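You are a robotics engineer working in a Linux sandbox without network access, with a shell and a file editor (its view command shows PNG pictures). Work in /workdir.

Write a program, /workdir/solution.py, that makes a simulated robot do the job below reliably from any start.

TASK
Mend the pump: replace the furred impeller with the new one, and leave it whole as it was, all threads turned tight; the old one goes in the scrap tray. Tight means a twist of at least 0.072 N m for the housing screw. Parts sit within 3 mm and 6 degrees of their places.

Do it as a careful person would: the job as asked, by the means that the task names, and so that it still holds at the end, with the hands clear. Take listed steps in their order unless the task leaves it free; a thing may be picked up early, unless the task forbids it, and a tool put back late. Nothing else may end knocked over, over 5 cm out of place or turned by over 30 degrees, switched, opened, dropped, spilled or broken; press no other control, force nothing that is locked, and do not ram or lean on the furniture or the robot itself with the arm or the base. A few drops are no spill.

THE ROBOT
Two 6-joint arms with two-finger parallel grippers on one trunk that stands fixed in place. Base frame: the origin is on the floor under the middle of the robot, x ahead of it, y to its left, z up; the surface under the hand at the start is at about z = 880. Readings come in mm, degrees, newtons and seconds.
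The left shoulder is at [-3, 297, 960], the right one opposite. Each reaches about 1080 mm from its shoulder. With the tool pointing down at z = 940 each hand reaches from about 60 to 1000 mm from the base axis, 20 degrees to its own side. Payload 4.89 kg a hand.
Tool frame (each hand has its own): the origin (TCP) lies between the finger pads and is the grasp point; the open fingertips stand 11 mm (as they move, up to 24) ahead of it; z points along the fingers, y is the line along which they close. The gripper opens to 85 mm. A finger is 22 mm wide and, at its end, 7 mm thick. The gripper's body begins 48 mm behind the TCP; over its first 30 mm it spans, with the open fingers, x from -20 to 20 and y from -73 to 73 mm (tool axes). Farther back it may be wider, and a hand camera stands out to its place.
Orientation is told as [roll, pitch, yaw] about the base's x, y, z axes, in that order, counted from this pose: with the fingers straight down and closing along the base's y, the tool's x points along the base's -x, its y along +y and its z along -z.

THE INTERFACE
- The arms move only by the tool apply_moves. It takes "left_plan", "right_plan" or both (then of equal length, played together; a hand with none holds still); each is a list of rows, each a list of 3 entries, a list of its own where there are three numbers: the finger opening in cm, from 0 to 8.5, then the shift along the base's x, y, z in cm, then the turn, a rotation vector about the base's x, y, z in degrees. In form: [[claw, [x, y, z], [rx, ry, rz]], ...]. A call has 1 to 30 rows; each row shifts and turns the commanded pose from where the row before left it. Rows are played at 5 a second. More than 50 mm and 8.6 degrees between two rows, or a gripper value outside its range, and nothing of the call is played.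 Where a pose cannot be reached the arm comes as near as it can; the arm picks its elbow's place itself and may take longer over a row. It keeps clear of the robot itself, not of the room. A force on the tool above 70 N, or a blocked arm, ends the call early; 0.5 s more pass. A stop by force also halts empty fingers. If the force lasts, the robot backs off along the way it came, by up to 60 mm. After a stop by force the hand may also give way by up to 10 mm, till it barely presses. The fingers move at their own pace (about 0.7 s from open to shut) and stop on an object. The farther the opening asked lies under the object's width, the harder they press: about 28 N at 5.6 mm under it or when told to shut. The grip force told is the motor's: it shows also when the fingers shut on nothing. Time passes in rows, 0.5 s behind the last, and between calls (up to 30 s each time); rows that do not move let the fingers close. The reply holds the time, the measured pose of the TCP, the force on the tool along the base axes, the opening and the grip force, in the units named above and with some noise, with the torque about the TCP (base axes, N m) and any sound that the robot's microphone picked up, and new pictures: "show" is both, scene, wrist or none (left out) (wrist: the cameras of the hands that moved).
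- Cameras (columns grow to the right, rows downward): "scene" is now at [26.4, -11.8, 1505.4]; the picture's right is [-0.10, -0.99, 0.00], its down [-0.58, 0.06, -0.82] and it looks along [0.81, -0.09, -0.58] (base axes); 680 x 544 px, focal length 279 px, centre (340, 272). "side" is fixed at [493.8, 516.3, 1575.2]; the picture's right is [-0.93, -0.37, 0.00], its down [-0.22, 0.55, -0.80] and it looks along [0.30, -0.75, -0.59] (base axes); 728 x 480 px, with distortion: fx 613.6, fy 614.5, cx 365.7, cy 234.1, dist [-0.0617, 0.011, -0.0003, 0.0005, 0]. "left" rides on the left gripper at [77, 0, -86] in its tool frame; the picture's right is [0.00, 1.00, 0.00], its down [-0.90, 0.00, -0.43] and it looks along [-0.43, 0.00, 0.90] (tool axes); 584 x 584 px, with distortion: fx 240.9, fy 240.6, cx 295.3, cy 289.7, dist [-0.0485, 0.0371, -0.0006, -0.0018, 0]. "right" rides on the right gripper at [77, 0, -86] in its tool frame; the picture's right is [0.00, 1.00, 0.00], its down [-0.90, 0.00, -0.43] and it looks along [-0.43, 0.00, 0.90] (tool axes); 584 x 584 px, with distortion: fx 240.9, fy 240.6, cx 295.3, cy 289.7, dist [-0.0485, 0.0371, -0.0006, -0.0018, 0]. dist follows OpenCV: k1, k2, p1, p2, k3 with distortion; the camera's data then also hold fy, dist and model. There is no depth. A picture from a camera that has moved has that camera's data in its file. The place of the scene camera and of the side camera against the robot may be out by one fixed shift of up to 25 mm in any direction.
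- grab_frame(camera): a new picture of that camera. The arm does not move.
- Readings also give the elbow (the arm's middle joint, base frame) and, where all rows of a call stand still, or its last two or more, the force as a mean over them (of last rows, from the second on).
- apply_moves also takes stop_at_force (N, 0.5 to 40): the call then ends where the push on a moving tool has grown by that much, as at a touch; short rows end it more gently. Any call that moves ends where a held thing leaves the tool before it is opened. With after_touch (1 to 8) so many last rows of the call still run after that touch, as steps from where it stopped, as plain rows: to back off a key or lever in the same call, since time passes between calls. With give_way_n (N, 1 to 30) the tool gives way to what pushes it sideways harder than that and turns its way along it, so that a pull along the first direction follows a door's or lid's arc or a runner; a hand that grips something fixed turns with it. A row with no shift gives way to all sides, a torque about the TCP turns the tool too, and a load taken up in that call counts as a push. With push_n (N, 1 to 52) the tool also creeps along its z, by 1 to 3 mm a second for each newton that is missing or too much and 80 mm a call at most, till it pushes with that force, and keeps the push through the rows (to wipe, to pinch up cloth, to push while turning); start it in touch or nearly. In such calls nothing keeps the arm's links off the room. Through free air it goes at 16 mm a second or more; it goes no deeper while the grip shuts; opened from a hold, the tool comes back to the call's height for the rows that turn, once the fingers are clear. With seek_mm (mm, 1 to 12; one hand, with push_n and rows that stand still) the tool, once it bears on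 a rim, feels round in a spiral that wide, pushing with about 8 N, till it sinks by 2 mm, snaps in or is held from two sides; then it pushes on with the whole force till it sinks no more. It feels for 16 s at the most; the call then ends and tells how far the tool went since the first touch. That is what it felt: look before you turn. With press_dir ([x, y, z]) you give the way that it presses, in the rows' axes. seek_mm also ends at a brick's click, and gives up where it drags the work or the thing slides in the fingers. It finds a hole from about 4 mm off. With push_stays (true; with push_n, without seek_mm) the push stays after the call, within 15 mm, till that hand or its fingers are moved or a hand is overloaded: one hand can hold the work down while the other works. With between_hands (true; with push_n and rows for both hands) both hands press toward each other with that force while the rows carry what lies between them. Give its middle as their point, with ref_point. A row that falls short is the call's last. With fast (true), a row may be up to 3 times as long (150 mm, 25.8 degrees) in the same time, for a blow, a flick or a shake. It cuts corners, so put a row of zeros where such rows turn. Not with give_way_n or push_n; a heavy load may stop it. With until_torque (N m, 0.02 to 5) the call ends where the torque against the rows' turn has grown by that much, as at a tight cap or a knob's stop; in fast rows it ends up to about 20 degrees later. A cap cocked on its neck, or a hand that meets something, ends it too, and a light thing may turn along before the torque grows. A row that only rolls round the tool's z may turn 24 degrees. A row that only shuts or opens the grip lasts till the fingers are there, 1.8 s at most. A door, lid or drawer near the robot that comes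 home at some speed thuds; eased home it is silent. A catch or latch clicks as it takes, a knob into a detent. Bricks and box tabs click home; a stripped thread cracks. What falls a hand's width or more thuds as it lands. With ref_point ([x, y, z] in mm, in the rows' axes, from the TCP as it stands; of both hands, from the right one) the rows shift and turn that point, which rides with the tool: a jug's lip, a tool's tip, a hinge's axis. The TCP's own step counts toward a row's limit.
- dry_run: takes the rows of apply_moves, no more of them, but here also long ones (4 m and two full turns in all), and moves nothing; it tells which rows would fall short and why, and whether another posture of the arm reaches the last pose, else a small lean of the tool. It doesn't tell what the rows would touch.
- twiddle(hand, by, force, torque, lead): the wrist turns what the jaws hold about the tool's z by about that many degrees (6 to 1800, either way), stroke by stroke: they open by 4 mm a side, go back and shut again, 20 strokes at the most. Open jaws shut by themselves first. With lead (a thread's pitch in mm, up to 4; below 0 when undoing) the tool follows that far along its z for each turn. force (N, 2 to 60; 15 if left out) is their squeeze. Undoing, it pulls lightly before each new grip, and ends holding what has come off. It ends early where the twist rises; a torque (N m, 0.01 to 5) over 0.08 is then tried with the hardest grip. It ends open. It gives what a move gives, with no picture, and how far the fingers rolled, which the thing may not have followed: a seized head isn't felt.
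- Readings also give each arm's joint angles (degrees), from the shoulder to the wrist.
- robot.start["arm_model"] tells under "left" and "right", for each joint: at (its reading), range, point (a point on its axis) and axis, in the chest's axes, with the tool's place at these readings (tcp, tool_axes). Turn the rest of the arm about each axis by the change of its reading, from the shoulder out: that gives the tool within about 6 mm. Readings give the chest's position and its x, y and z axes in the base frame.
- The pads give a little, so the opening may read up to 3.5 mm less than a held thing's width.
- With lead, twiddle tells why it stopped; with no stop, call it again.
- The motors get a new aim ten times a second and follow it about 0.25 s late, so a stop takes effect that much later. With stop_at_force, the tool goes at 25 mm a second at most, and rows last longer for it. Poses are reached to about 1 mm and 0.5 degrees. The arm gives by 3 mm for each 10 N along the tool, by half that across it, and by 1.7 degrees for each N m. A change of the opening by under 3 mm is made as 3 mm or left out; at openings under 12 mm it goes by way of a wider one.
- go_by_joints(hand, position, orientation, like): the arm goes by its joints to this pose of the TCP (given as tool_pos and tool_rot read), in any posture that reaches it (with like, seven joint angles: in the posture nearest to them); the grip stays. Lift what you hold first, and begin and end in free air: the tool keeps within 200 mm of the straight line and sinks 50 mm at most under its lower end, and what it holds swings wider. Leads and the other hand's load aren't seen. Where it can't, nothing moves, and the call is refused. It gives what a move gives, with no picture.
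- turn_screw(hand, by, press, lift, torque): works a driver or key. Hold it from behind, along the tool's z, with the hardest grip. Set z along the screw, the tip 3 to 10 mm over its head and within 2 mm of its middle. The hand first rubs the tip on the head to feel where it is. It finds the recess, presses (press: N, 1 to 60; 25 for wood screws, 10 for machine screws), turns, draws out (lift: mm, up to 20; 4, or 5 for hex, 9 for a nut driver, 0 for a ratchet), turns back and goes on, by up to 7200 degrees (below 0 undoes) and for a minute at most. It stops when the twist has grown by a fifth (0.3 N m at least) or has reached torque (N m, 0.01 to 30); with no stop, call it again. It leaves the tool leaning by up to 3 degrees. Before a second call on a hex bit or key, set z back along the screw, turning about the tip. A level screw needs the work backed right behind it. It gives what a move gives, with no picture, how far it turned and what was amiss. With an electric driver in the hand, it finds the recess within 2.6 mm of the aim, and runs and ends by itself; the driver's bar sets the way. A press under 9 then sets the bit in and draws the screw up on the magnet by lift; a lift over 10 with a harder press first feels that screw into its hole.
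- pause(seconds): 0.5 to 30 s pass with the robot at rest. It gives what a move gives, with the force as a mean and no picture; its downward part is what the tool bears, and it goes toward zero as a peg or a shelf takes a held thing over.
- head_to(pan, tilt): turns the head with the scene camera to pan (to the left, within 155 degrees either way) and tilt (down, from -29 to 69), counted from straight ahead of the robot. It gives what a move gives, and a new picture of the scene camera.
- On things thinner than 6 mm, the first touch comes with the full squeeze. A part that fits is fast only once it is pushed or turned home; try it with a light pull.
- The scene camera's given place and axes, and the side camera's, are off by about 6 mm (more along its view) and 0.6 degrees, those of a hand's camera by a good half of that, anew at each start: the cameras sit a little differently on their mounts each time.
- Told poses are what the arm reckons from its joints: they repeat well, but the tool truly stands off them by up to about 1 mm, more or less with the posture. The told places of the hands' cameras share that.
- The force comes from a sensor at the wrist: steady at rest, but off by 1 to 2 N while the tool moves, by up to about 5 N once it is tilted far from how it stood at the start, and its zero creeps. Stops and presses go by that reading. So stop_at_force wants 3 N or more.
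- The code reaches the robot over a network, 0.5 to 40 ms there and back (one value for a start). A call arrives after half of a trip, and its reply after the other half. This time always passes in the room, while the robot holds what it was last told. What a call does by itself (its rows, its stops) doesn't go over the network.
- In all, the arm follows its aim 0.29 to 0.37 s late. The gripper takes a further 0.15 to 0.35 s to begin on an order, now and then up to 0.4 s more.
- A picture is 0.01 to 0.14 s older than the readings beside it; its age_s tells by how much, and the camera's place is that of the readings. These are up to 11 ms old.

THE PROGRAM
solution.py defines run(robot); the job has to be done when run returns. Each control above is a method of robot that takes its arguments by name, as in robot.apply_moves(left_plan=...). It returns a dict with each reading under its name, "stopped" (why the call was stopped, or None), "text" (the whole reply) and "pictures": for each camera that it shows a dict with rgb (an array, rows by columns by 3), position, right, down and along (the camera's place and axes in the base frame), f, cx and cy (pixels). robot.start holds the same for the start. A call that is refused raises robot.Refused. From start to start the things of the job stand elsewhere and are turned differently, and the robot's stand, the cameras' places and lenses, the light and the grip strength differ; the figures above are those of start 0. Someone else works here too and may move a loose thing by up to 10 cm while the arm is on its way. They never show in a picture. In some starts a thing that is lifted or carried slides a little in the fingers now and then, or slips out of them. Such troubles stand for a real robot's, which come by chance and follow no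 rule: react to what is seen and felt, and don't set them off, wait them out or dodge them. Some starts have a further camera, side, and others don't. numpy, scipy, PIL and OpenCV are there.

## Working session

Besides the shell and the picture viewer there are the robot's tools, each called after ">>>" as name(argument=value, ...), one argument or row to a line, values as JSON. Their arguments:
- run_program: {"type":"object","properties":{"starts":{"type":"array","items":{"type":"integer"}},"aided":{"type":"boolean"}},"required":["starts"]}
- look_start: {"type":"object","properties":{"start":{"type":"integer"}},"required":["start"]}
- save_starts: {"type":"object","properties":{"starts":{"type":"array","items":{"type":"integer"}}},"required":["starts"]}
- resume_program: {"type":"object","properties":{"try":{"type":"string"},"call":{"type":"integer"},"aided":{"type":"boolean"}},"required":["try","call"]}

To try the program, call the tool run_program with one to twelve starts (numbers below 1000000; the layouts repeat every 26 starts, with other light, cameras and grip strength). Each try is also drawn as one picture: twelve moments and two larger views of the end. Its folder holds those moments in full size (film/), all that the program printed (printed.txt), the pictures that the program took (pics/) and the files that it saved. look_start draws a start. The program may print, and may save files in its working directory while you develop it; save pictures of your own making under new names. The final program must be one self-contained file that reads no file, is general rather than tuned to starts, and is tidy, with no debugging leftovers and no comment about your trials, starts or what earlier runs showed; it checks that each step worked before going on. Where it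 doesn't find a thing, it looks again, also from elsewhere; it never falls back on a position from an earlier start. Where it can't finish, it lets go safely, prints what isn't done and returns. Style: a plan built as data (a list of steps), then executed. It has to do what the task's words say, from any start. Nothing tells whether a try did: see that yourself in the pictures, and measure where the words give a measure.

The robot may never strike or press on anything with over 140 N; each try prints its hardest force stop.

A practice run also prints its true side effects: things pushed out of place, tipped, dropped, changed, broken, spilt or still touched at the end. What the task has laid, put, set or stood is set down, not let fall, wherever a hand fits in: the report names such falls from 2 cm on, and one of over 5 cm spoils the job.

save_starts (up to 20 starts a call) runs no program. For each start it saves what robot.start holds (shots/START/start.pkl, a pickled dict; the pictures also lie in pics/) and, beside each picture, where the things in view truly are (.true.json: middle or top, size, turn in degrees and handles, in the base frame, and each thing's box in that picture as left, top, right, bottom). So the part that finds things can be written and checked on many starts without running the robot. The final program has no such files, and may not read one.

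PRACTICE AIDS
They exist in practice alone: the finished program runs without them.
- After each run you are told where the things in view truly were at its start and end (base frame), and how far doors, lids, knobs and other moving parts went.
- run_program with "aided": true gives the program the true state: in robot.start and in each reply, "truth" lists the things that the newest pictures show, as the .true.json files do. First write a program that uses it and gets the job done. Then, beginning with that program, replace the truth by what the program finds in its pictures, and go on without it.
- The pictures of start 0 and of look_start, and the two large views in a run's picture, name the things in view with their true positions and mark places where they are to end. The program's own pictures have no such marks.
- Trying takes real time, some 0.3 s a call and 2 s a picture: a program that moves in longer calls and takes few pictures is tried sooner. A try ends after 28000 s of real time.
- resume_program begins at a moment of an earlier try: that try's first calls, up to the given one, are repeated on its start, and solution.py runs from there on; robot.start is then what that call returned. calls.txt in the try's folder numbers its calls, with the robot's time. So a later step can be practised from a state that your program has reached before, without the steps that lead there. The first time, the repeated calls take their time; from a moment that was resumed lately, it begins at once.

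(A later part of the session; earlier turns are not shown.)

```bash
cd /workdir && cat src/60_screws.py
```

```text
# ---------------------------------------------------------------------------
# The screwdriver and the screws
# ---------------------------------------------------------------------------

# Where along the driver it is gripped. From behind, the handle's end rests on the gripper's palm.
ON_COLLAR, ON_GRIP, FROM_BEHIND = 86.0, 42.0, 49.3
WIDTHS = {ON_COLLAR: 27.0, ON_GRIP: 31.5, FROM_BEHIND: 29.0}
ROUND_HANDLE = 46.0  # the opening that passes round the handle
LEFT_ROLL = -60.0  # of the left hand's grip against the right one's, when the driver passes between them
OVER_SCREW, FREE_SCREW, TIGHT_SCREW = 21.0, 12.0, 6.8  # heights of the tip over the motor's face
ROUND_BOWL = ((0, 72, 0), (50, 62, 8), (74, 20, 12))  # the tip's way from one side to the back: x, y, lean
STROKE, PRESS, LIFT = 280.0, 3.3, 6.3
THREAD_STROKES, MOST_STROKES = 9, 24  # a stroke takes a screw three quarters round
TIGHT, SLACK = 0.14, 0.03  # N m


def driver_grip(driver, along, like, depth=6.0):
    """The tool's pose on the driver, near the axes like: from behind, or across it with the camera toward the tip."""
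    if along == FROM_BEHIND:
        return Pose(driver(Z * along), swing(like[:, 2], driver.R[:, 2]) @ like)
    return backed(Pose(driver(Z * along), swing(like[:, 0], driver.R[:, 2]) @ like), depth)


def across(direction, like):
    """Tool axes with x along the direction, and z as near to like as that leaves it."""
    y = unit(np.cross(like, direction))
    return np.array([direction, y, np.cross(direction, y)]).T


class Screwing(Bench):
    def __init__(self, robot):
        super().__init__(robot)
        self.along = None  # where the driver is gripped now
        self.grip_in_doubt = False
        self.driver_home, self.driver_is_home = None, True
        self.screw = self.recess = None  # the screw in work, and the height of the recess in its head
        self.strokes_to_go = dict.fromkeys(SIDES, THREAD_STROKES)  # till the screw on each side is out

    @property
    def holder(self):
        return next((hand for hand in (self.left, self.right) if hand.load is self.driver), None)

    def nearer_hand(self, point):
        return self.right if point[1] < 60 else self.left

    def grip_for_pick(self, hand):
        """Where along it and at what pose the hand can grip the loose driver; None if it cannot."""
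        driver, along = self.driver.pose, ON_GRIP if hand is self.main else ON_COLLAR
        obstacles, axis = self.obstacles(self.driver), driver.R[:, 2]
        best = across(axis, -Z if axis[2] > -0.7 else turn(Z * hand.arm.bearing(driver.p)) @ X)
        for margin, roll in product(MARGINS, sorted(range(-60, 61, 15), key=abs)):
            tool = driver_grip(driver, along, turn(axis * roll) @ best, 12.5)
            if tool.R[2, 2] < 0.15 and fits_in(tool, WIDTHS[along], ROUND_HANDLE, obstacles, margin) \
                    and hand.arm.reaches(tool, tool.shifted(Z * 20), backed(tool, 30)):
                return along, tool
        return None

    def pick_driver(self):
        hand = self.nearer_hand(self.driver.pose(self.driver.middle))
        self.park(self.other(hand))
        far = self.locate(self.driver, hand)
        if not self.grip_for_pick(hand):
            self.park(hand)
            hand = self.other(hand)
        if not self.grip_for_pick(hand):
            raise Trouble("no hand can get at the screwdriver")
        along, tool = self.grip_for_pick(hand)
        near = hand.look(*self.way_over(hand, hand.arm.drawn_in(backed(tool, 80))), claw=ROUND_HANDLE)
        self.confirm(self.driver, [far, near])
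        tr(self.readings, 'screwdriver')  #D
        self.driver_home = self.driver_home or self.driver.pose
        tool = driver_grip(self.driver.pose, along, tool.R, 12.5)
        hand.settle(backed(tool, 40))
        if hand.feel(tool.p - hand.aim.p, 8) and norm(hand.pose.p - tool.p) > 6:
            raise Trouble("the fingers met something on their way to the screwdriver")
        hand.grip(WIDTHS[along])
        hand.take_up(self.driver, self.driver.pose)
        self.along, self.driver_is_home = along, False
        hand.move(hand.aim.shifted(Z * 20), pace=SLOW)
        rise = self.pump.p[2] + INLET_TOP + 40 - min(hand.aim(hand.held(end))[2] for end in (0 * TIP, TIP))
        hand.move(hand.arm.drawn_in(hand.aim.shifted(Z * rise)), pace=CARRY)

    def carry_driver(self, goal):
        """Take the held driver to a pose of the hand, over the pump if that is in the way."""
        hand = self.holder
        poses, over = (hand.aim, goal), []
        sides = [(pose.p - self.pump.p)[1] for pose in poses]
        if max(sides) > -55 and min(sides) < 55:
            for pose in poses:
                rise = self.pump.p[2] + INLET_TOP + 40 - min(pose(hand.held(end))[2] for end in (0 * TIP, TIP))
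                over += [hand.arm.drawn_in(pose.shifted(Z * rise))] if rise > 2 else []
        hand.move(*over, goal, pace=CARRY)

    def measure_driver(self):
        """See how the driver sits in the hand: held across, with both hands' cameras."""
        hand = self.holder
        if self.along == FROM_BEHIND:
            return hand.follow_load(hand.look())
        views = [hand.look(), self.other(hand).look()]
        best, most = None, 0.3 * SEEN
        for slip in sorted(product(range(-16, 17, 8), (0, 8), range(-25, 26, 5)), key=norm):
            pose, share = fit_pose(views, driver_shape, hand.pose @ slid(hand.held, *slip), vec(4, 4, 4, 3, 3, 0),
                                   self.driver.reaches)
            if share > most + 0.05:
                best, most = pose, share
            if most > SEEN - norm(slip) / 150:
                break
        if not best:
            raise Trouble("the screwdriver is not to be made out in the hand")
        before = hand.held  #D
        hand.held = hand.pose.inverse() @ best
        log('held', hand.name, hand.held.p, hand.held(TIP), 'moved', hand.held(TIP) - before(TIP), most)  #D

    def show_driver(self, along):
        """Hold the driver out to the other hand, low over the board; gives that hand's pose to grip it there."""
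        giver, taker, side = self.holder, self.other(self.holder), self.helper.side
        if FROM_BEHIND in (along, self.along):
            axes = {self.helper: pointing(unit(vec(0, -side, -1)), -90 * side),
                    self.main: pointing(unit(vec(0, side, -1)), 0)}
            place = self.pump.p + vec(-20, 135 * side, 78)
        else:
            axes = {hand: turn(X * -60 * hand.side) @ DOWN for hand in (giver, taker)}
            place = self.pump.p + vec(-20, 135 * side, 130)
        if self.along == FROM_BEHIND:
            self.round_bowl(side)
        giving = Pose(place - axes[giver] @ giver.held(Z * ON_COLLAR), axes[giver])
        if angle_between(giver.aim.R[:, 2], giving.R[:, 2]) > 10 or norm(giver.aim.p - giving.p) > 30:
            self.park(taker)
        self.carry_driver(giving)
        waiting = backed(driver_grip(giving @ giver.held, along, axes[taker]), 105 if along == FROM_BEHIND else 75)
        if along == FROM_BEHIND:
            waiting = waiting.turned(turn(waiting.R[:, 1] * -30), place)
        taker.move(backed(waiting, 75), waiting, claw=54, rest=1)
        self.measure_driver()
        return driver_grip(giver.pose @ giver.held, along, axes[taker])

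    def grip_flats(self, hand, closing):
        """Set the palm on the handle's end and grip its two flats; where the opening is too wide, try other rolls.
        Unrolled, the fingers would close along the heading closing in the driver's frame."""
        giver = self.holder
        if not hand.feel(hand.aim.R[:, 2] * 11, 3.5, 2.0):
            raise Trouble("the palm has not met the screwdriver")
        start, driver = hand.aim, giver.pose @ giver.held
        for miss in (0, 30, -30, 60, -60, 90):
            if miss:
                hand.release(54)
                roll = wrap(90 + miss - closing, 180) - wrap(90 - closing, 180)
                hand.move(start.turned(turn(driver.R[:, 2] * roll), driver.p), rest=1)
            if abs(hand.shut() - WIDTHS[FROM_BEHIND]) < 2.2:
                giver.held = giver.held.nudged(vec(0, 0, 0, 0, 0, miss))
                return
        raise Trouble(f"the {hand.name} hand has not got hold")

    def hand_over(self, along, roll=0.0):
        """The other hand takes the driver. A hand behind it rolls, so that it grips the handle's two flats
        and so that the driver comes back to the board the same way up."""
        giver, taker = self.holder, self.other(self.holder)
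        goal = self.show_driver(along)
        driver = giver.pose @ giver.held
        closing = heading(driver.R.T @ goal.R[:, 1])
        if along == FROM_BEHIND:
            goal = backed(goal.turned(turn(driver.R[:, 2] * wrap(90 - closing, 180)), driver.p), 5)
        elif self.along == FROM_BEHIND:
            giver.move(giver.aim.turned(turn(driver.R[:, 2] * wrap(closing - roll, 180)), driver.p), rest=1)
        log('closing', closing)  #D
        taker.settle(backed(goal, 60))
        if taker.feel(goal.p - taker.aim.p, 8, SLOW):
            raise Trouble("the hand met something on its way to the screwdriver")
        if along == FROM_BEHIND:
            self.grip_flats(taker, closing)
        else:
            taker.grip(WIDTHS[along])
        driver, retreat = giver.pose @ giver.held, 105 if self.along == FROM_BEHIND else 75
        giver.release(54)
        taker.take_up(self.driver, driver)
        log('taken', taker.held.p, taker.held(TIP))  #D
        if along == FROM_BEHIND:
            taker.held.p[2] = -FROM_BEHIND
        self.along, self.grip_in_doubt = along, False
        giver.move(backed(giver.aim, retreat), pace=15)
        giver.move(backed(giver.aim, 70))

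    def ready_driver(self):
        """Get the driver into the main hand, from behind."""
        if not self.holder:
            self.pick_driver()
        if self.holder is self.main and (self.along != FROM_BEHIND or self.grip_in_doubt):
            self.hand_over(ON_COLLAR)
        if self.holder is self.helper:
            self.hand_over(FROM_BEHIND)
        self.park(self.helper)

    def return_driver(self):
        if self.driver_is_home:
            return
        if not self.holder:
            self.pick_driver()
        if self.along == FROM_BEHIND:
            self.hand_over(ON_COLLAR, LEFT_ROLL if self.helper is self.left else 0.0)
        if self.holder is self.left:
            self.hand_over(ON_GRIP if self.along == ON_COLLAR else ON_COLLAR)
        hand, home = self.right, self.driver_home
        self.park(self.left)
        roll = heading(home.R.T @ -Z) - heading(hand.held.R[2])
        down = home.nudged(vec(0, 0, 0, 0, 0, roll)) @ hand.held.inverse()
        log('roll', roll)  #D
        self.carry_driver(hand.arm.drawn_in(down.shifted(vec(0, -20, 90))))
        hand.move(down.shifted(Z * 20), pace=15)
        if not hand.feel(-Z * 32, 4, 2.5):
            raise Trouble("the screwdriver has not met the board")
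        self.driver.pose = home
        hand.release(ROUND_HANDLE)
        hand.move(backed(hand.aim, 45), pace=SLOW)
        self.locate(self.driver, hand)
        self.driver_is_home = all(norm((self.driver.pose(end) - home(end))[:2]) < 25 for end in (0 * TIP, TIP))
        if not self.driver_is_home:
            raise Trouble("the screwdriver has not stayed in its place")

    def make_free(self, hand):
        """Put the driver away and clear the other hand out of this one's way."""
        self.return_driver()
        self.park(self.other(hand))

    def driver_at(self, point, least_lean=0.0):
        """The main hand's pose that has the tip at a point of the pump's frame, as upright as the arm reaches."""
        hand, tip = self.main, self.pump(point)
        for lean in np.arange(least_lean, least_lean + 14, 0.25):
            axes = pointing(leaning(hand.arm.bearing(tip), lean)[:, 2], 0)
            pose = Pose(tip - axes @ hand.held(TIP), axes)
            if hand.arm.reaches(pose):
                return pose
        raise Trouble("the screw is out of reach")

    def round_bowl(self, side):
        """Bring the driver to that side of the pump, going round the back, away from the table's edge."""
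        if self.tip()[1] * side < 0:
            way = [(x, -y * side, lean) for x, y, lean in ROUND_BOWL]
            way += [(x, y * side, lean) for x, y, lean in ROUND_BOWL[::-1]]
            self.main.move(*(self.driver_at(vec(x, y, OVER_SCREW + 10), lean) for x, y, lean in way), pace=20)

    def tip(self):
        """The driver's tip in the pump's frame."""
        return self.pump.inverse()(self.main.pose(self.main.held(TIP)))

    def at_tip(self, steps, **options):
        return self.main.about(self.main.held(TIP), steps, **options)

    def tip_to(self, height):
        """Rows that take the aim for the tip to that height."""
        rise = self.pump.p[2] + height - self.main.aim(self.main.held(TIP))[2]
        return [(Z * rise / 2, np.zeros(3))] * 2 + [STILL]

    def rolls(self, angle, most=23.5):
        """Rows that roll the driver. Round a tip that is off the tool's axis they must be shorter."""
        most = min(most, math.degrees(1.4 / max(1.0, norm(self.main.held(TIP)[:2]))))
        count = math.ceil(abs(angle) / max(most, 8.0))
        return [(np.zeros(3), self.main.aim.R[:, 2] * angle / max(1, count))] * count

    def centre_tip(self, rows):
        """Play the rows, see how the driver sits and where the pump has shifted, and centre the tip over the screw."""
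        hand = self.main
        self.at_tip(rows + [STILL] * 2, show="wrist")
        view = hand.view()
        hand.follow_load(view)
        pump, share = fit_pose([view], housing_shape, self.pump, vec(1, 1, 0, 0, 0, 0.5))
        log('      pump', pump.p - self.pump.p, pump.yaw, share, 'tip', self.main.held(TIP))  #D
        if share > SEEN:
            self.housing.pose = self.pump = pump
        if abs(hand.held(Z * (FROM_BEHIND + PADS))[0]) > 6.5:
            raise Slid("the screwdriver has slid too far in the grip")
        for _ in range(3):
            miss = self.pump.R @ (self.screw - self.tip()) * FLAT
            if norm(miss) < 0.6:
                break
            self.at_tip([(miss, np.zeros(3))] + [STILL] * 2)

    def press_tip(self):
        """Press the tip into the screw, feeling for it first if its height is not known."""
        if not self.recess:
            if not self.main.feel(-Z * (self.tip()[2] - 3), 3.5, pace=2.0) or self.tip()[2] < FLANGE_THICK + 1:
                raise ScrewAmiss("the screwdriver's tip has not met the screw")
            log('contact', self.tip())  #D
            self.recess = self.tip()[2] - 1.2
        self.at_tip(self.tip_to(self.recess - PRESS))

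    def straighten(self):
        """Turn a driver that has slid askew back between the pads, by moving the hand while the screw holds the tip."""
        hand = self.main
        self.press_tip()
        off = hand.held(TIP)[0]
        slack = hand.aim.R[:, 0] * math.copysign(2.0, off)
        hand.play([((hand.aim.R[:, 0] * off + slack) / 3, np.zeros(3))] * 3 + [STILL, (-slack, np.zeros(3))])
        st(hand, 'straightened')  #D
        hand.held = slid(hand.held, 0, 0, -math.degrees(off / (hand.held(TIP)[2] - PADS)))

    def wind_back(self, way):
        """Lift the tip, roll back to where a stroke begins, and stand the driver straight over the screw."""
        hand = self.main
        lift = self.tip_to(self.recess + LIFT) if self.recess else self.tip_to(OVER_SCREW)
        self.centre_tip(lift + self.rolls(hand.side * hand.wrist - way * STROKE / 2))
        for _ in range(3):
            if abs(hand.held(TIP)[0]) < 3.5:
                return
            self.straighten()
            self.centre_tip(self.tip_to(self.recess + LIFT))
        raise Trouble("the screwdriver does not sit straight in the hand")

    def stroke(self, rows, **options):
        """Press the tip into the screw and roll; tells whether a torque has ended the stroke.
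        The recess's height is forgotten if the tip is not in it."""
        hand = self.main
        zero = hand.force[2]
        self.press_tip()
        stopped = self.at_tip(rows, **options)
        log('  stroke', self.readings['t'], self.tip() - self.screw, hand.force, hand.twist, hand.opening)  #D
        off = self.tip() - self.screw
        seated = norm(off[:2]) < 3 and off[2] > FLANGE_THICK and (stopped or hand.force[2] - zero > 2.5)
        self.recess = self.tip()[2] if seated else None
        return bool(stopped)

    @contextmanager
    def at_screw(self, side):
        """Bring the driver over the screw on that side, and lift it off afterwards."""
        hand = self.main
        self.ready_driver()
        self.screw, self.recess = SCREWS[0] * side, None
        self.round_bowl(side)
        beside = vec(0, ROUND_BOWL[0][1] * side, OVER_SCREW + 10)
        try:
            hand.move(self.driver_at(beside), self.driver_at(self.screw + Z * OVER_SCREW), pace=20)
            self.centre_tip([])
            yield
        finally:
            if hand.load:
                clear = [(self.pump.R @ vec(-5, 6 * side, 0), np.zeros(3))] * 2
                self.at_tip(self.tip_to(OVER_SCREW) + clear + self.rolls(hand.yaw_of(hand.aim)) + [STILL])
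                hand.aim = hand.pose
                hand.move(self.driver_at(beside), pace=20)
            tr(self.robot.grab_frame(camera='scene'), 'housing screw')  #D

    def undo(self, side):
        """Turn a screw out of its thread; it stays standing in its hole."""
        with self.at_screw(side):
            for _ in range(MOST_STROKES):
                self.wind_back(-1)
                if not self.stroke(self.rolls(-STROKE), until_torque=0.3) and self.recess:
                    self.strokes_to_go[side] -= 1
                    if self.strokes_to_go[side] <= 0 and self.recess > FREE_SCREW - 1.5:
                        return
            raise Trouble("the screw does not come up")

    def is_tight(self, zero):
        """Turn on in small steps and feel whether the screw resists enough."""
        self.press_tip()
        for _ in range(10):
            self.at_tip(self.rolls(4) + [STILL] * 3)
            log('   twist', self.main.twist - zero, self.tip(), self.main.force, self.main.opening)  #D
            if self.main.twist - zero > TIGHT:
                return True
        return False

    def unbind(self, zero):
        """Take the twist off and draw the tip out; bound in the screw, it would lift the pump."""
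        hand = self.main
        for _ in range(12):
            if hand.twist - zero < SLACK:
                self.at_tip(self.tip_to(self.recess))
                if not hand.feel(Z * LIFT, 4.5, 2.0):
                    return
                self.press_tip()
            self.at_tip(self.rolls(-3) + [STILL] * 3)
            log('   twist back', self.main.twist - zero, self.tip(), self.main.force, self.main.opening)  #D

    def tighten(self, side):
        with self.at_screw(side):
            for _ in range(MOST_STROKES):
                self.wind_back(1)
                zero = self.main.twist
                far = self.recess and self.recess > TIGHT_SCREW + 1.5
                stopped = self.stroke(self.rolls(STROKE, 23.5 if far else 10), until_torque=0.07)
                if stopped and self.recess:
                    tight = self.is_tight(zero)
                    self.unbind(zero)
                    if tight and self.recess > TIGHT_SCREW + 2:
                        raise Trouble("the screw jams before it is home")
                    if tight:
                        return
            raise Trouble("the screw does not come tight")
```

```bash
cd /workdir && cat src/65_loose.py src/70_job.py src/80_run.py
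```

```text
# ---------------------------------------------------------------------------
# The loose screws. The hand on each side grips the head with the edges of its pads.
# ---------------------------------------------------------------------------

HEAD_WIDTH, ROUND_HEAD, HEAD_IN_HAND = 9.0, 20.0, vec(-5.5, 0, 20.0)
SIDE_YAW = 80.0  # of a hand that reaches in from the side: at a right angle, its wrist would hang low
SCREW_ASIDE = 150.0  # how far to each side they are laid on the table
SCREW_SEARCH = ((0, 120), (-130, 60), (-130, -60), (0, -120), (70, 60), (-100, 220), (-100, -220))  # round the pump


class Sorting(Screwing):
    def way_beside(self, hand, goal):
        """Poses that lead the hand to a goal, low down if it keeps to its own side of the pump."""
        aside = min((pose.p - self.pump.p)[1] * hand.side for pose in (hand.aim, goal))
        return self.way_over(hand, goal, self.pump.p[2] + 44 if aside > 75 else None)

    def near_hole(self, hand, held):
        """Reach in from the side to near the hand's hole, and see where that is.
        Gives the pose at which a screw so held stands upright there, with its tip level with the motor's face."""
        axes = leaning(SIDE_YAW * hand.side, -angle_between(held.R[:, 2], -Z))
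        seat = Pose(self.pump(SCREWS[0] * hand.side) - axes @ held(Screw.tip), axes)
        near = seat.shifted(self.pump.R @ vec(0, 15 * hand.side, 20))
        view = hand.look(*self.way_beside(hand, near), pace=20 if hand.load else SWIFT)
        pump, share = fit_pose([view], housing_shape, self.pump, vec(2, 2, 2, 0, 0, 0))
        log('      hole', self.pump(SCREWS[0] * hand.side), 'level fit', fit_pose([view], housing_shape, self.pump, vec(2, 2, 0, 0, 0, 0))[0].p - self.pump.p)  #D
        log('      pump', pump.p - self.pump.p, share); tr(self.readings, 'housing screw'); log('      mid', (hand.pose @ held)(-6 * Z))  #D
        return seat.shifted((pump.p - self.pump.p) * FLAT * (share > SEEN))

    def grip_in_hole(self, hand):
        """Grip the screw that stands in the hand's hole; tells whether there is one."""
        held = Pose(HEAD_IN_HAND, leaning(0, -Screw.tilt).T)
        hand.claw = ROUND_HEAD
        seat = self.near_hole(hand, held)
        hand.settle(seat.shifted(6 * Z), pace=SLOW)
        if hand.feel(-7 * Z, 3, 1.5) and hand.pose.p[2] > seat.p[2] + 1:
            raise Trouble("the fingers met something on their way to the screw")
        screw = self.screws[hand.side]
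        screw.pose = hand.pose @ held
        if abs(hand.shut() - HEAD_WIDTH) < 2.5:
            hand.take_up(screw, screw.pose)
        return hand.load is screw

    def leave_hole(self, hand):
        hand.release(ROUND_HEAD)
        hand.move(backed(hand.aim, 30), pace=SLOW)

    def draw_out(self, hand):
        """Lift the held screw out of its hole and away from the housing."""
        if not hand.draw_up(20):
            self.leave_hole(hand)
            self.strokes_to_go[hand.side] = THREAD_STROKES // 3
            raise ScrewAmiss("the screw does not come out")
        st(hand, 'drawn')  #D
        hand.move(hand.aim.shifted(self.pump.R @ vec(0, 15 * hand.side, 0)), pace=SLOW)

    def lay_screw(self, hand):
        """Lay the held screw on its place on the table."""
        screw, axes = hand.load, leaning(SIDE_YAW * hand.side, 0)
        down = Pose(screw.place + Z * HEAD_WIDTH / 2 - axes @ hand.held.p, axes)
        hand.move(*self.way_beside(hand, down.shifted(5 * Z)), pace=20, rest=2)
        if not hand.feel(-10 * Z, 3, 1.0):
            raise Trouble("the screw has not met the table")
        st(hand, 'laid'); log('      left', hand.pose.p - down.p)  #D
        screw.pose = hand.pose @ hand.held
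        hand.release(ROUND_HEAD)
        hand.move(backed(hand.aim, 30), pace=SLOW)
        tr(self.robot.grab_frame(camera='scene'), 'housing screw'); log('      mid', screw.pose(-6 * Z))  #D

    def take_out(self, side):
        """Draw an undone screw out and lay it on the table, lest it fall from the housing."""
        hand, screw = self.hand_on(side), self.screws[side]
        self.make_free(hand)
        if not hand.load:
            screw.place = self.free_place(screw, hand, SCREW_ASIDE * side).p
            if not self.grip_in_hole(hand):
                return self.leave_hole(hand)
            self.draw_out(hand)
        self.lay_screw(hand)

    def has_room(self, hand, tool):
        """Whether the hand can come down to that pose, near its screw."""
        obstacles = self.obstacles(self.screws[hand.side])
        return all(fits_in(backed(tool, rise), HEAD_WIDTH, ROUND_HEAD, obstacles, 2.0) for rise in (0, 30, 60)) \
            and abs(hand.yaw_of(tool) - hand.arm.bearing(tool.p)) < 172 and hand.arm.reaches(tool, backed(tool, 30))

    def screws_seen(self, view, place, span):
        """Poses of what may be screws on the board or the table, the likeliest first."""
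        found = []
        for floor in (0, -BOARD_THICK):
            for pose, share in Screw.sightings(view, vec(*place[:2], self.board.p[2] + floor), span):
                on_board = np.all(np.abs(self.board.inverse()(pose.p) - BOARD_MIDDLE)[:2] < BOARD_HALF)
                log('      speck', floor, pose.p, heading(pose.R[:, 2]), share)  #D
                if share > SEEN and on_board == (floor == 0):
                    found.append((pose, share))
        return [pose for pose, _ in sorted(found, key=lambda each: -each[1])]

    def screw_guesses(self, hand):
        """Where the hand's screw may lie: where it was last, then wherever a search shows something like it."""
        last = self.screws[hand.side].pose
        yield last
        for place in [last.p] + [self.board(vec(x, y * hand.side, 0)) for x, y in SCREW_SEARCH]:
            yield from self.screws_seen(self.look_at(hand, place, 240, 0), place, 140)[:3]

    def close_in(self, hand, guess):
        """Look at what may be a screw from right over it; gives its pose, or None."""
        self.screws[hand.side].pose, bearing = guess, hand.arm.bearing(guess.p)
        grip_yaw = wrap(heading(-guess.R[:, 2]) - bearing)
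        for height, yaw in product((35, 80, 160), sorted(range(-135, 136, 45), key=lambda yaw: abs(yaw - grip_yaw))):
            axes = leaning(bearing + yaw, 0)
            tool = Pose(guess(Screw.middle) + height * Z - axes @ (CAMERA.p * FLAT), axes)
            if self.has_room(hand, tool):
                view = hand.look(*self.way_over(hand, tool), claw=ROUND_HEAD)
                return next(iter(self.screws_seen(view, guess.p, 30)), None)
        return None

    def pick_screw(self, hand):
        """Find a lying screw and pick it up; tells whether there is one."""
        screw = self.screws[hand.side]
        for screw.pose in filter(None, (self.close_in(hand, guess) for guess in self.screw_guesses(hand))):
            axes = leaning(heading(-screw.pose.R[:, 2]), 0)
            tool = Pose(screw.pose.p - axes @ HEAD_IN_HAND, axes)
            log('      room', self.has_room(hand, tool)); tr(self.readings, 'housing screw'); log('      mid', screw.pose(-6 * Z))  #D
            if self.has_room(hand, tool):
                hand.move(*self.way_beside(hand, backed(tool, 30)))
                hand.settle(backed(tool, 10), pace=SLOW)
                hand.feel(tool.p - hand.aim.p, 4, 2.0)
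                hand.grip(HEAD_WIDTH)
                hand.take_up(screw, screw.pose)
                hand.move(backed(hand.aim, 30), pace=SLOW)
                return True
        return False

    def insert(self, hand):
        """Stand the held screw in its hole. The flange's top is felt first, so that the depth tells
        whether the tip has found the thread, whose mouth is narrower than the hole in the flange."""
        seat = self.near_hole(hand, hand.held)
        hand.move(seat.shifted(vec(7, 0, FLANGE_THICK + 3)), pace=SLOW, rest=2)
        if hand.sink_to(seat.p[2] + FLANGE_THICK - 3):
            raise Slid("the screw's tip has not met the flange")
        log('      flange', hand.pose.p[2] - FLANGE_THICK - seat.p[2])  #D
        seat.p[2] = hand.pose.p[2] - FLANGE_THICK
        hand.ease_down(seat, FLANGE_THICK + 1.8, FLANGE_THICK - 2.2, 0.8)
        seat.p[:2] = hand.pose.p[:2]
        hand.ease_down(seat, 1.8, -0.9, 0.6)
        hand.sink_to(seat.p[2] - 1.6)
        st(hand, 'inserted'); log('      tip', hand.pose(hand.held(Screw.tip)), hand.pose.p[2] - seat.p[2])  #D

    def put_in(self, side):
        """Stand a screw in its hole in the housing, unless it is there already."""
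        hand = self.hand_on(side)
        self.make_free(hand)
        if hand.load or self.pick_screw(hand):
            self.insert(hand)
        elif not self.grip_in_hole(hand):
            raise Trouble("the screw is not to be found")
        self.leave_hole(hand)
        tr(self.robot.grab_frame(camera='scene'), 'housing screw')  #D


# ---------------------------------------------------------------------------
# The parts, and the job as a whole
# ---------------------------------------------------------------------------

ATTEMPTS = 5
OVER_PINS, ROUND_RING = 13.5, 3.5  # heights of the housing over its seat

Step = namedtuple("Step", "name action remedy", defaults=[None])  # the remedy is a step for a screw that is amiss


def both_screws(name, action, remedies=(None, None)):
    return [Step(name.format(word), partial(action, side), remedy)
            for word, side, remedy in zip(("left", "right"), SIDES, remedies)]


class Job(Sorting):
    def can_work(self, tool, part, obstacles, margin):
        """Whether the hand fits in at that pose, and the arm reaches it and can lift the part free."""
        return fits_in(tool, part.width, part.claw, obstacles, margin) \
            and self.main.arm.reaches(tool, tool.shifted(Z * (part.depth + 8)), spare=margin / 4)

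    def setting(self, part, held, goal, margins=MARGINS):
        """The goal, turned by the part's fold so that the hand can set it there as it holds it; or None."""
        obstacles, bearing = self.obstacles(part), self.main.arm.bearing(goal.p)
        goals = [goal.nudged(vec(0, 0, 0, 0, 0, angle)) for angle in np.arange(0, 360, part.fold)]
        offsets = [abs(self.main.yaw_of(each @ held.inverse()) - bearing) for each in goals]
        for margin, (offset, each) in product(margins, sorted(zip(offsets, goals), key=lambda pair: pair[0])):
            if offset < 130 and self.can_work(each @ held.inverse(), part, obstacles, margin):
                return each
        return None

    def choose_grip(self, part, goal):
        """The part's pose in the tool's frame for a grip that works both where it stands and at the goal."""
        obstacles, bearing = self.obstacles(part), self.main.arm.bearing(part.pose.p)
        options = sorted(product(range(0, 31, 5), range(-120, 121, 20)), key=lambda both: both[0] + abs(both[1]) / 8)
        for margin, (lean, yaw) in product(MARGINS, options):
            axes = swing(Z, part.pose.R[:, 2]) @ leaning(bearing + yaw, lean)
            tool = backed(Pose(part.pose(Z * (part.tips + 11 * math.sin(math.radians(lean)))), axes), FINGERTIPS)
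            held = tool.inverse() @ part.pose
            if self.can_work(tool, part, obstacles, margin) and self.setting(part, held, goal, [margin]):
                log('grip for', part.name, lean, yaw, margin)  #D
                return held
        raise Trouble(f"the hand cannot get at the {part.name}")

    def take(self, part, goal):
        """Grip a part and lift it free."""
        hand = self.main
        if hand.load is part:
            return
        far = self.locate(part, hand)
        held = self.choose_grip(part, goal)
        over = hand.arm.drawn_in((part.pose @ held.inverse()).shifted(part.pose.R[:, 2] * 40))
        self.confirm(part, [far, hand.look(*self.way_over(hand, over), claw=part.claw)])
        tr(self.readings, part.name)  #D
        down = -part.pose.R[:, 2] * (part.height - part.tips + 6)
        hand.settle((part.pose @ held.inverse()).shifted(-down), pace=15)
        goal_height = hand.aim.p[2] + down[2]
        if hand.feel(down, 6) and hand.pose.p[2] > goal_height + 4:
            raise Trouble(f"the fingers met something on their way to the {part.name}")
        hand.grip(part.width)
        hand.take_up(part, part.pose)
        if not hand.draw_up(part.depth + 8):
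            hand.release(part.claw)
            raise Trouble(f"the {part.name} does not come free")

    def is_raised(self, part):
        return part.pose.p[2] > self.board.p[2] + 10

    def hover(self, goal):
        """Carry the held part over its goal, and see how it now sits in the fingers; gives the picture."""
        hand, part = self.main, self.main.load
        goal = self.setting(part, hand.held, goal)
        if not goal:
            raise Trouble(f"the {part.name} cannot be set down as it is held")
        view = hand.look(*self.way_over(hand, (goal @ hand.held.inverse()).shifted(Z * (part.depth + 8))), pace=20)
        hand.follow_load(view)
        tr(self.readings, part.name); log('      reckoned', (hand.pose @ hand.held).p)  #D
        return view

    def put(self, goal, seat=False):
        """Lower the hovering part till it stands, and let go. On a seat it is felt in if need be."""
        hand, part = self.main, self.main.load
        goal = goal.nudged(vec(0, 0, 0, 0, 0, part.fold * round(((hand.pose @ hand.held).yaw - goal.yaw) / part.fold)))

        def left_to_go():
            return (hand.pose @ hand.held).p[2] - goal.p[2]

        down = goal @ hand.held.inverse()
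        hand.settle(down.shifted(Z * (part.depth + 5)), pace=SLOW)
        on_pins = seat and part is self.housing
        if on_pins:
            if hand.feel(Z * (down.p[2] + OVER_PINS - hand.aim.p[2]), 4, 2.5):
                raise Trouble("the housing does not go over the strainer")
            hand.ease_down(down, OVER_PINS, ROUND_RING, 0.25)
        met = hand.feel(-Z * (left_to_go() + 7), 4, 2.5)
        st(hand, 'put'); log('      left', (hand.pose @ hand.held).p - goal.p)  #D
        for _ in range(2):
            if seat and not on_pins and left_to_go() > 2.5:
                hand.play([STILL] * 2, push_n=9, seek_mm=4, press_dir=[0, 0, -1])
                hand.aim = hand.pose
                hand.move(Pose((hand.pose @ hand.held).p, goal.R) @ hand.held.inverse(), pace=SLOW)
                st(hand, 'seek'); extra(self.readings); log('      left', (hand.pose @ hand.held).p - goal.p)  #D
        if not met or seat and left_to_go() > 8:
            raise Trouble(f"the {part.name} does not go down to its place")
        part.pose = hand.pose @ hand.held if seat else goal
        hand.release(part.claw)
        hand.move(hand.aim.shifted(Z * (part.height - part.tips + 10)), pace=SLOW)

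    def set_aside(self, part):
        self.make_free(self.main)
        if self.main.load is part or self.is_raised(part):
            place = self.free_place(part, self.main, part.aside)
            self.take(part, place)
            self.hover(place)
            self.put(place)
        self.locate(part, self.main)
        if self.is_raised(part):
            raise Trouble(f"the {part.name} does not stand on the table")

    def tray_floor(self):
        return self.tray.pose.shifted(Z * TRAY_FLOOR)

    def scrap_old(self):
        self.make_free(self.main)
        self.locate(self.tray, self.main)
        self.take(self.old, self.tray_floor())
        pose, share = self.tray.fit([self.hover(self.tray_floor())], self.tray.pose, LEVEL)
        if share < 0.7 * SEEN or norm(pose.p - self.tray.pose.p) > 8:
            raise Trouble("the scrap tray is no longer where it was seen")
        self.put(self.tray_floor())
        self.check_scrap()

    def check_scrap(self):
        view = self.locate(self.old, self.main)
        self.tray.pose, share = self.tray.fit([view], self.tray.pose, LEVEL)
        if share < 0.7 * SEEN:
            self.locate(self.tray, self.main)
        x, y, z = np.abs(self.tray.pose.inverse()(self.old.pose.p))
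        if x > TRAY_HALF[0] - 20 or y > TRAY_HALF[1] - 20 or z > 12:
            raise Trouble("the furred impeller does not lie in the scrap tray")

    def inspect(self, plate):
        """Pictures from over the pump's two screws. Where the motor's face shows, its pose is taken from them."""
        hand = self.main
        square = self.pump.yaw - hand.arm.bearing(self.pump.p)
        views = [self.look_at(hand, self.pump(Z * 20), 160, square - 75 * side) for side in SIDES]
        if plate:
            pump, share = fit_pose(views, plate, self.pump, vec(3, 3, 0, 0, 0, 2))
            log('plate', pump.p, pump.yaw, share); tr(self.readings, 'motor')  #D
            if share < 0.7 * SEEN:
                raise Trouble("the motor's face is not to be made out")
            self.pump = pump
        return views

    def mount(self, part):
        """Set a part on the motor and check that it sits."""
        self.make_free(self.main)
        if part is self.new and self.main.load is not part and norm(part.pose.p - self.pump.p) > 40:
            self.inspect(bare_plate_shape)
        self.take(part, self.pump)
        self.hover(self.pump)
        self.put(self.pump, seat=True)
        views = self.inspect(None if part is self.housing else plate_shape)
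        pose, share = part.fit(views, part.pose, vec(3, 3, 3, 3, 3, 3))
        off = self.pump.inverse() @ pose
        log('SEAT', part.name, off.p, off.yaw, off.tilt, share); tr(self.readings, part.name)  #D
        if share < 0.8 * SEEN or norm(off.p[:2]) > 2.5 or off.p[2] > 2.8 or off.tilt > 3 or abs(wrap(off.yaw, part.fold)) > 5:
            raise Trouble(f"the {part.name} does not sit right")
        part.pose = pose
        if part is self.housing:
            self.pump = upright((*pose.p[:2], self.pump.p[2]), pose.yaw)

    def clear_hands(self):
        self.park(self.left)
        self.park(self.right)

    def recover(self):
        """Bring both hands into free air, with what they safely hold."""
        self.grip_in_doubt = True
        for hand in (self.left, self.right):
            hand.aim = hand.pose
            if isinstance(hand.load, Part):
                rise = min(hand.load.depth + 8, self.clear_height(hand) - hand.aim.p[2])
                hand.move(hand.arm.drawn_in(hand.aim.shifted(Z * max(rise, 0))), pace=5)
            elif isinstance(hand.load, Screw):
                self.draw_out(hand)
            elif not hand.load and hand.claw < OPEN:
                if hand.opening > 3:
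                    hand.release(min(OPEN, max(hand.claw, hand.opening + 20)))
                hand.move(hand.arm.drawn_in(backed(hand.aim, 75)), pace=SLOW)
                hand.release(OPEN)

    def set_down(self):
        """Set the held part or screw on the table, to be gripped anew or to be left there."""
        for hand in (self.left, self.right):
            if isinstance(hand.load, Screw):
                self.lay_screw(hand)
        if isinstance(self.main.load, Part):
            hand, part = self.main, self.main.load
            place = self.free_place(part, hand, part.aside)
            place = self.setting(part, hand.held, place) or place
            hand.move(*self.way_over(hand, (place @ hand.held.inverse()).shifted(Z * (part.depth + 8))), pace=20)
            self.put(place)

    def give_up(self):
        """Let go of everything safely."""
        attempt(self.robot, self.set_down)
        if self.holder and not self.other(self.holder).load:
            attempt(self.robot, self.return_driver)
        attempt(self.robot, self.clear_hands)

    def plan(self):
        undoing = both_screws("undo the {} screw", self.undo)
        putting_in = both_screws("put in the {} screw", self.put_in)
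        return [
            Step("find the pump", self.find_board),
            Step("calibrate the helper's camera", lambda: self.calibrate(self.helper)),
            Step("calibrate the main hand's camera", lambda: self.calibrate(self.main)),
            Step("note the places", self.note_places),
            *undoing,
            *both_screws("take out the {} screw", self.take_out, undoing),
            Step("take off the housing", partial(self.set_aside, self.housing)),
            Step("take off the strainer", partial(self.set_aside, self.strainer)),
            Step("put the furred impeller in the scrap tray", self.scrap_old),
            Step("fit the new impeller", partial(self.mount, self.new)),
            Step("fit the strainer", partial(self.mount, self.strainer)),
            Step("fit the housing", partial(self.mount, self.housing)),
            *putting_in,
            *both_screws("tighten the {} screw", self.tighten, putting_in),
            Step("put the screwdriver back", self.return_driver),
            Step("clear the hands", self.clear_hands),
        ]
def attempt(robot, action):
    """Run an action; gives what went wrong, or None."""
    try:
        action()
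    except (Trouble, robot.Refused, cv2.error, np.linalg.LinAlgError) as trouble:
        return trouble
    return None


def execute(robot, job):
    plan, failures = job.plan(), Counter()
    while plan:
        step = plan[0]
        log('STEP', step.name, 't', job.readings['t']); dump(job, f'step_{int(job.readings["t"])}')  #D
        trouble = attempt(robot, step.action)
        if not trouble:
            plan, job.headroom = plan[1:], HEADROOM
            continue
        print(f"Trying to {step.name}: {trouble}.")
        log('TROUBLE', trouble, 't', job.readings['t']); tr(robot.grab_frame(camera='scene'), '')  #D
        failures[step.name] += 1
        job.headroom += 60 * isinstance(trouble, Bumped)
        attempt(robot, job.recover)
        if failures[step.name] >= ATTEMPTS:
            job.give_up()
            print("Not done: " + "; ".join(step.name for step in plan) + ".")
            return
        if failures[step.name] >= 2 or isinstance(trouble, Slid):
            attempt(robot, job.set_down)
        if isinstance(trouble, ScrewAmiss) and step.remedy:
            plan = [step.remedy, *plan]
    print("Done: the pump has its new impeller and both screws are tight.")


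def run(robot):
    execute(robot, Job(robot))
```

```bash
cd /workdir && cat dev/dbg.py dev/drop.py dev/ed.py dev/mockall.sh dev/brief.py dev/t82.py; wc -l dev/mock.py
```

```text
import builtins, pickle
np.set_printoptions(suppress=True, linewidth=200)
_log = open('log.txt', 'w')
def log(*a):
    builtins.print(*[np.round(x, 2) if isinstance(x, (np.ndarray, float)) else x for x in a], file=_log, flush=True)
def st(h, tag=''):
    l = h.readings; n = h.name
    log(tag, 't', l['t'], n, l[n + '_tool_pos'], l[n + '_tool_rot'], 'F', l[n + '_wrist_force'], 'T', l[n + '_wrist_torque'], 'op', l[n + '_opening'], l[n + '_grip_force'], 'J', l[n + '_joint angles'][3], l[n + '_joint angles'][6], l.get('stopped') or '')
_n = [0]
def save(h, tag=None):
    _n[0] += 1
    d = dict(h.readings['pictures'][h.name]); d['reading'] = {k: v for k, v in h.readings.items() if k not in ('pictures', 'arm_model', 'text')}
    d['hand'] = h.name; d['mount'] = h.mount.copy()
    log('  pic', _n[0], h.name)
    pickle.dump(d, open(f'{tag or "v%03d" % _n[0]}.pkl', 'wb'))
def tr(o, *names):
    for t in o.get('truth') or []:
        if any(n in t['name'] for n in names): log('    T', t['name'], t.get('centre'), t.get('yaw'), t.get('tilt'), t.get('foot_top_z'))
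def truth(o, name): return [x for x in o['truth'] if x['name'] == name]
def extra(o):
    keys = ('left_', 'right_', 'chest', 'head', 't:')
    log('    X', ' | '.join(l for l in o['text'].split('\n') if not l.startswith(keys)))
def dump(job, tag='state'):
    job.screw_l, job.screw_r = job.screws[1], job.screws[-1]
    things = {id(v): k for k, v in job.__dict__.items() if isinstance(v, Thing)}
    def enc(v):
        if isinstance(v, Hand): return ('attr', v.name)
        if isinstance(v, Thing): return ('attr', things[id(v)])
        if isinstance(v, Pose): return ('pose', v.p.tolist(), v.R.tolist())
        if isinstance(v, np.ndarray): return ('arr', v.tolist())
        if isinstance(v, dict): return ('dict', {k: enc(x) for k, x in v.items()})
        if isinstance(v, list): return ('list', [enc(x) for x in v])
        if isinstance(v, np.floating): return ('raw', float(v))
        return ('raw', v)
    d = {k: enc(v) for k, v in job.__dict__.items() if k not in ('robot', 'readings', 'left', 'right', 'overview', 'screws') and not isinstance(v, Thing)}
    d['_things'] = {k: enc(getattr(job, k).pose) for k in things.values()}
    d['_hands'] = {h.name: {k: enc(v) for k, v in h.__dict__.items() if k not in ('robot', 'readings', 'arm', 'name')} for h in (job.left, job.right)}
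    d['_start'] = {k: job.readings[k] for k in ('arm_model', 'chest position', 'chest axes')}
    d['_places'] = {k: enc(v.place) for k, v in job.screws.items()}
    d['_t'] = job.readings['t']
    open(tag + '.txt', 'w').write(repr(d))
def restore(robot, d):
    class R: pass
    r = R(); r.start = dict(d['_start']); r.start.update({k: v for k, v in robot.pause(seconds=0.5).items() if k not in d['_start']})
    job = Job(r); job.robot = job.left.robot = job.right.robot = robot
    job.screw_l, job.screw_r = job.screws[1], job.screws[-1]
    def dec(v):
        if v[0] == 'attr': return getattr(job, v[1])
        if v[0] == 'pose': return Pose(v[1], np.array(v[2]))
        if v[0] == 'arr': return np.array(v[1])
        if v[0] == 'dict': return {k: dec(x) for k, x in v[1].items()}
        if v[0] == 'list': return [dec(x) for x in v[1]]
        return v[1]
    for k, v in d.items():
        if k[0] != '_': setattr(job, k, dec(v))
    for k, v in d['_things'].items():
        if hasattr(job, k): getattr(job, k).pose = dec(v)
    for k, v in d.get('_places', {}).items(): job.screws[k].place = dec(v)
    for n, attrs in d['_hands'].items():
        for k, v in attrs.items(): setattr(getattr(job, n), k, dec(v))
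    return job

# practice only: lets go of held things at random moments
import random
CHANCE = {'screwdriver': 0.10, 'screw': 0.25, 'housing': 0.25, 'strainer': 0.3, 'furred impeller': 0.4, 'new impeller': 0.4}
_rng = random.Random()
_dropped = Counter()
_take_up, _play, _run = Hand.take_up, Hand.play, run
def take_up(self, thing, pose):
    _take_up(self, thing, pose)
    self.drop_at = None
    if _rng.random() < CHANCE[thing.name] and not _dropped[id(thing)]:
        self.drop_at = self.readings['t'] + (_rng.uniform(2, 8.5) if thing.name != 'screwdriver' else _rng.uniform(2, 14))
def play(self, steps, **options):
    due = getattr(self, 'drop_at', None)
    if self.load and due and not ({'push_n', 'ref_point', 'until_torque'} & set(options)) and norm(np.sum([s for s, _ in steps], axis=0)) > 3:
        k = int((due - self.readings['t']) / 0.2)
        if k < len(steps) + 2:
            k = min(max(k, 1), len(steps))
            self.drop_at = None
            stopped = _play(self, steps[:k], **{a: b for a, b in options.items() if a != 'show' or k == len(steps)})
            if stopped: return stopped
            _dropped[id(self.load)] += 1
            log('INJECT', self.load.name, self.name, 't', self.readings['t'], 'at', (self.pose @ self.held).p)
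            load, self.load = self.load, None
            self.claw = min(OPEN, self.opening + (3 if isinstance(load, Screw) else 4))
            _play(self, [STILL] * 3)
            self.claw = SHUT
            _play(self, [STILL]); _play(self, [STILL])
            self.load = load
            self.check_load()
            return _play(self, steps[k:], **options) if k < len(steps) else None
    return _play(self, steps, **options)
Hand.take_up, Hand.play = take_up, play
def run(robot):
    _rng.seed(int(1000 * sum(robot.start['left_tool_pos']) + 77 * sum(robot.start['right_tool_pos'])))
    _run(robot)
def sub(path, pairs):
    path='/workdir/src/'+path
    s=open(path).read()
    for a,b in pairs:
        assert s.count(a)==1, (path, s.count(a), a)
        s=s.replace(a,b)
    open(path,'w').write(s)
def between(path, a, b, new):
    path='/workdir/src/'+path
    s=open(path).read(); i=s.index(a); j=s.index(b,i) if b else len(s)
    open(path,'w').write(s[:i]+new+s[j:])
#!/bin/bash
cd /workdir; (python3 dev/mock.py "range(0,13)" "${1:-()}" > /tmp/m1.txt 2>&1 & python3 dev/mock.py "range(13,26)" "${1:-()}" > /tmp/m2.txt 2>&1; wait); cat /tmp/m1.txt /tmp/m2.txt | awk '{k=$1; if(k==p && (k=="ELBOW"||k=="WRIST")) c++; else {if(c) print "      (+"c")"; c=0; print}; p=k}' | grep -v ^Done | cut -c1-${2:-100}
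import sys,re
# usage: brief.py RUN [t0 t1]
run=sys.argv[1]; t0,t1=(map(float,sys.argv[2:4]) if len(sys.argv)>2 else (0,1e9))
t=0; row=''; pic=''
def nums(s): return [[float(x) for x in a.split()] for a in re.findall(r'\[([^]]*)\]',s)]
for l in open(f'/workdir/runs/{run}/log.txt'):
    l=re.sub(r'\s+',' ',l.strip()).replace('[ ','[').replace(' ]',']')
    m=re.search(r'(?:^stroke| t|STOP \w+) (\d+\.\d+)',l)
    if m: t=float(m.group(1))
    if l.startswith('pic'): pic=l.split()[1]; continue
    if not t0<=t<=t1: continue
    if l.startswith('stroke'):
        a,f=nums(l); row=f'{t:.0f} ({a[0]:.1f} {a[1]:.1f}) h{a[2]:.1f} F{f[2]:.0f} q{l.split()[-2]}'
    elif l.startswith('in hand screwdriver'):
        w=l.split(); row+=f' |p{pic} j{float(w[4]):.1f} pad{float(w[-2]):.1f} s{w[-1]}'
    elif l.startswith('pump'): a=nums(l)[-1]; print('  ',row,f'tip {a[0]:.1f} {a[1]:.1f}'); row=''
    elif l.startswith(('held','SEAT','in hand','plate','taken','reckoned','T housing screw')): print(row,f'p{pic}',l[:110]); row=''
    elif l.startswith('twist'): print(row,'twist',l.split()[1],end=';'); row=''
    elif l.startswith('straightened'): print('straightened',t,nums(l)[2])
    elif l.startswith(('TROUBLE','contact','STEP','heights','roll','left','grip for')): print(row,l[:130]); row=''
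    elif l.startswith('STOP') and ('force on the tool' not in l or 'N' in l[-1]) and 'torque' not in l: print(l[:130])
    elif l.startswith('grip t'): print('grip',*l.split()[2:4],l[l.index('op '):][:12])
import glob,re,sys
for f in sorted(glob.glob('/workdir/runs/%s_start*/log.txt'%sys.argv[1])):
    L=open(f).read().split('\n'); P=None
    for l in L:
        m=re.match(r'board \[(.*?)\]',l)
    for l in L:
        m=re.match(r'    T pump motor \[(.*?)\]',l)
        if m: P=[float(v) for v in m[1].split(',')]; break
    print('==',f.split('/')[-2],P)
    inj=None
    for i,l in enumerate(L):
        if l.startswith('INJECT'): inj=l
        m=re.match(r'TROUBLE the (.*) has slipped out of the (\w+) hand t (\S+)',l)
        if m:
            key={'screwdriver':'screwdriver','housing':'pump housing','screw':'housing screw'}.get(m[1],m[1])
            step=[x for x in L[:i] if x.startswith('STEP')]
            T=[]
            for x in L[i+1:]:
                if not x.startswith('    T'): break
                if key in x:
                    g=re.search(r'\[(.*?)\] (\S+) (\S+)',x); c=[float(v) for v in g[1].split(',')]; T.append(f'({c[0]-P[0]:.0f} {c[1]-P[1]:.0f} {c[2]:.0f}) yaw {g[2]} tilt {g[3]}')
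            at=''
            if inj:
                c=[float(v) for v in re.search(r'\[(.*?)\]',inj)[1].split()]; at=f'from ({c[0]-P[0]:.0f} {c[1]-P[1]:.0f} {c[2]:.0f})'
            print('  ',m[1],m[3],step[-1][5:25],at or 'REAL','->',T); inj=None
        elif l.startswith('TROUBLE'): print('        ',l[8:80])
160 dev/mock.py
```

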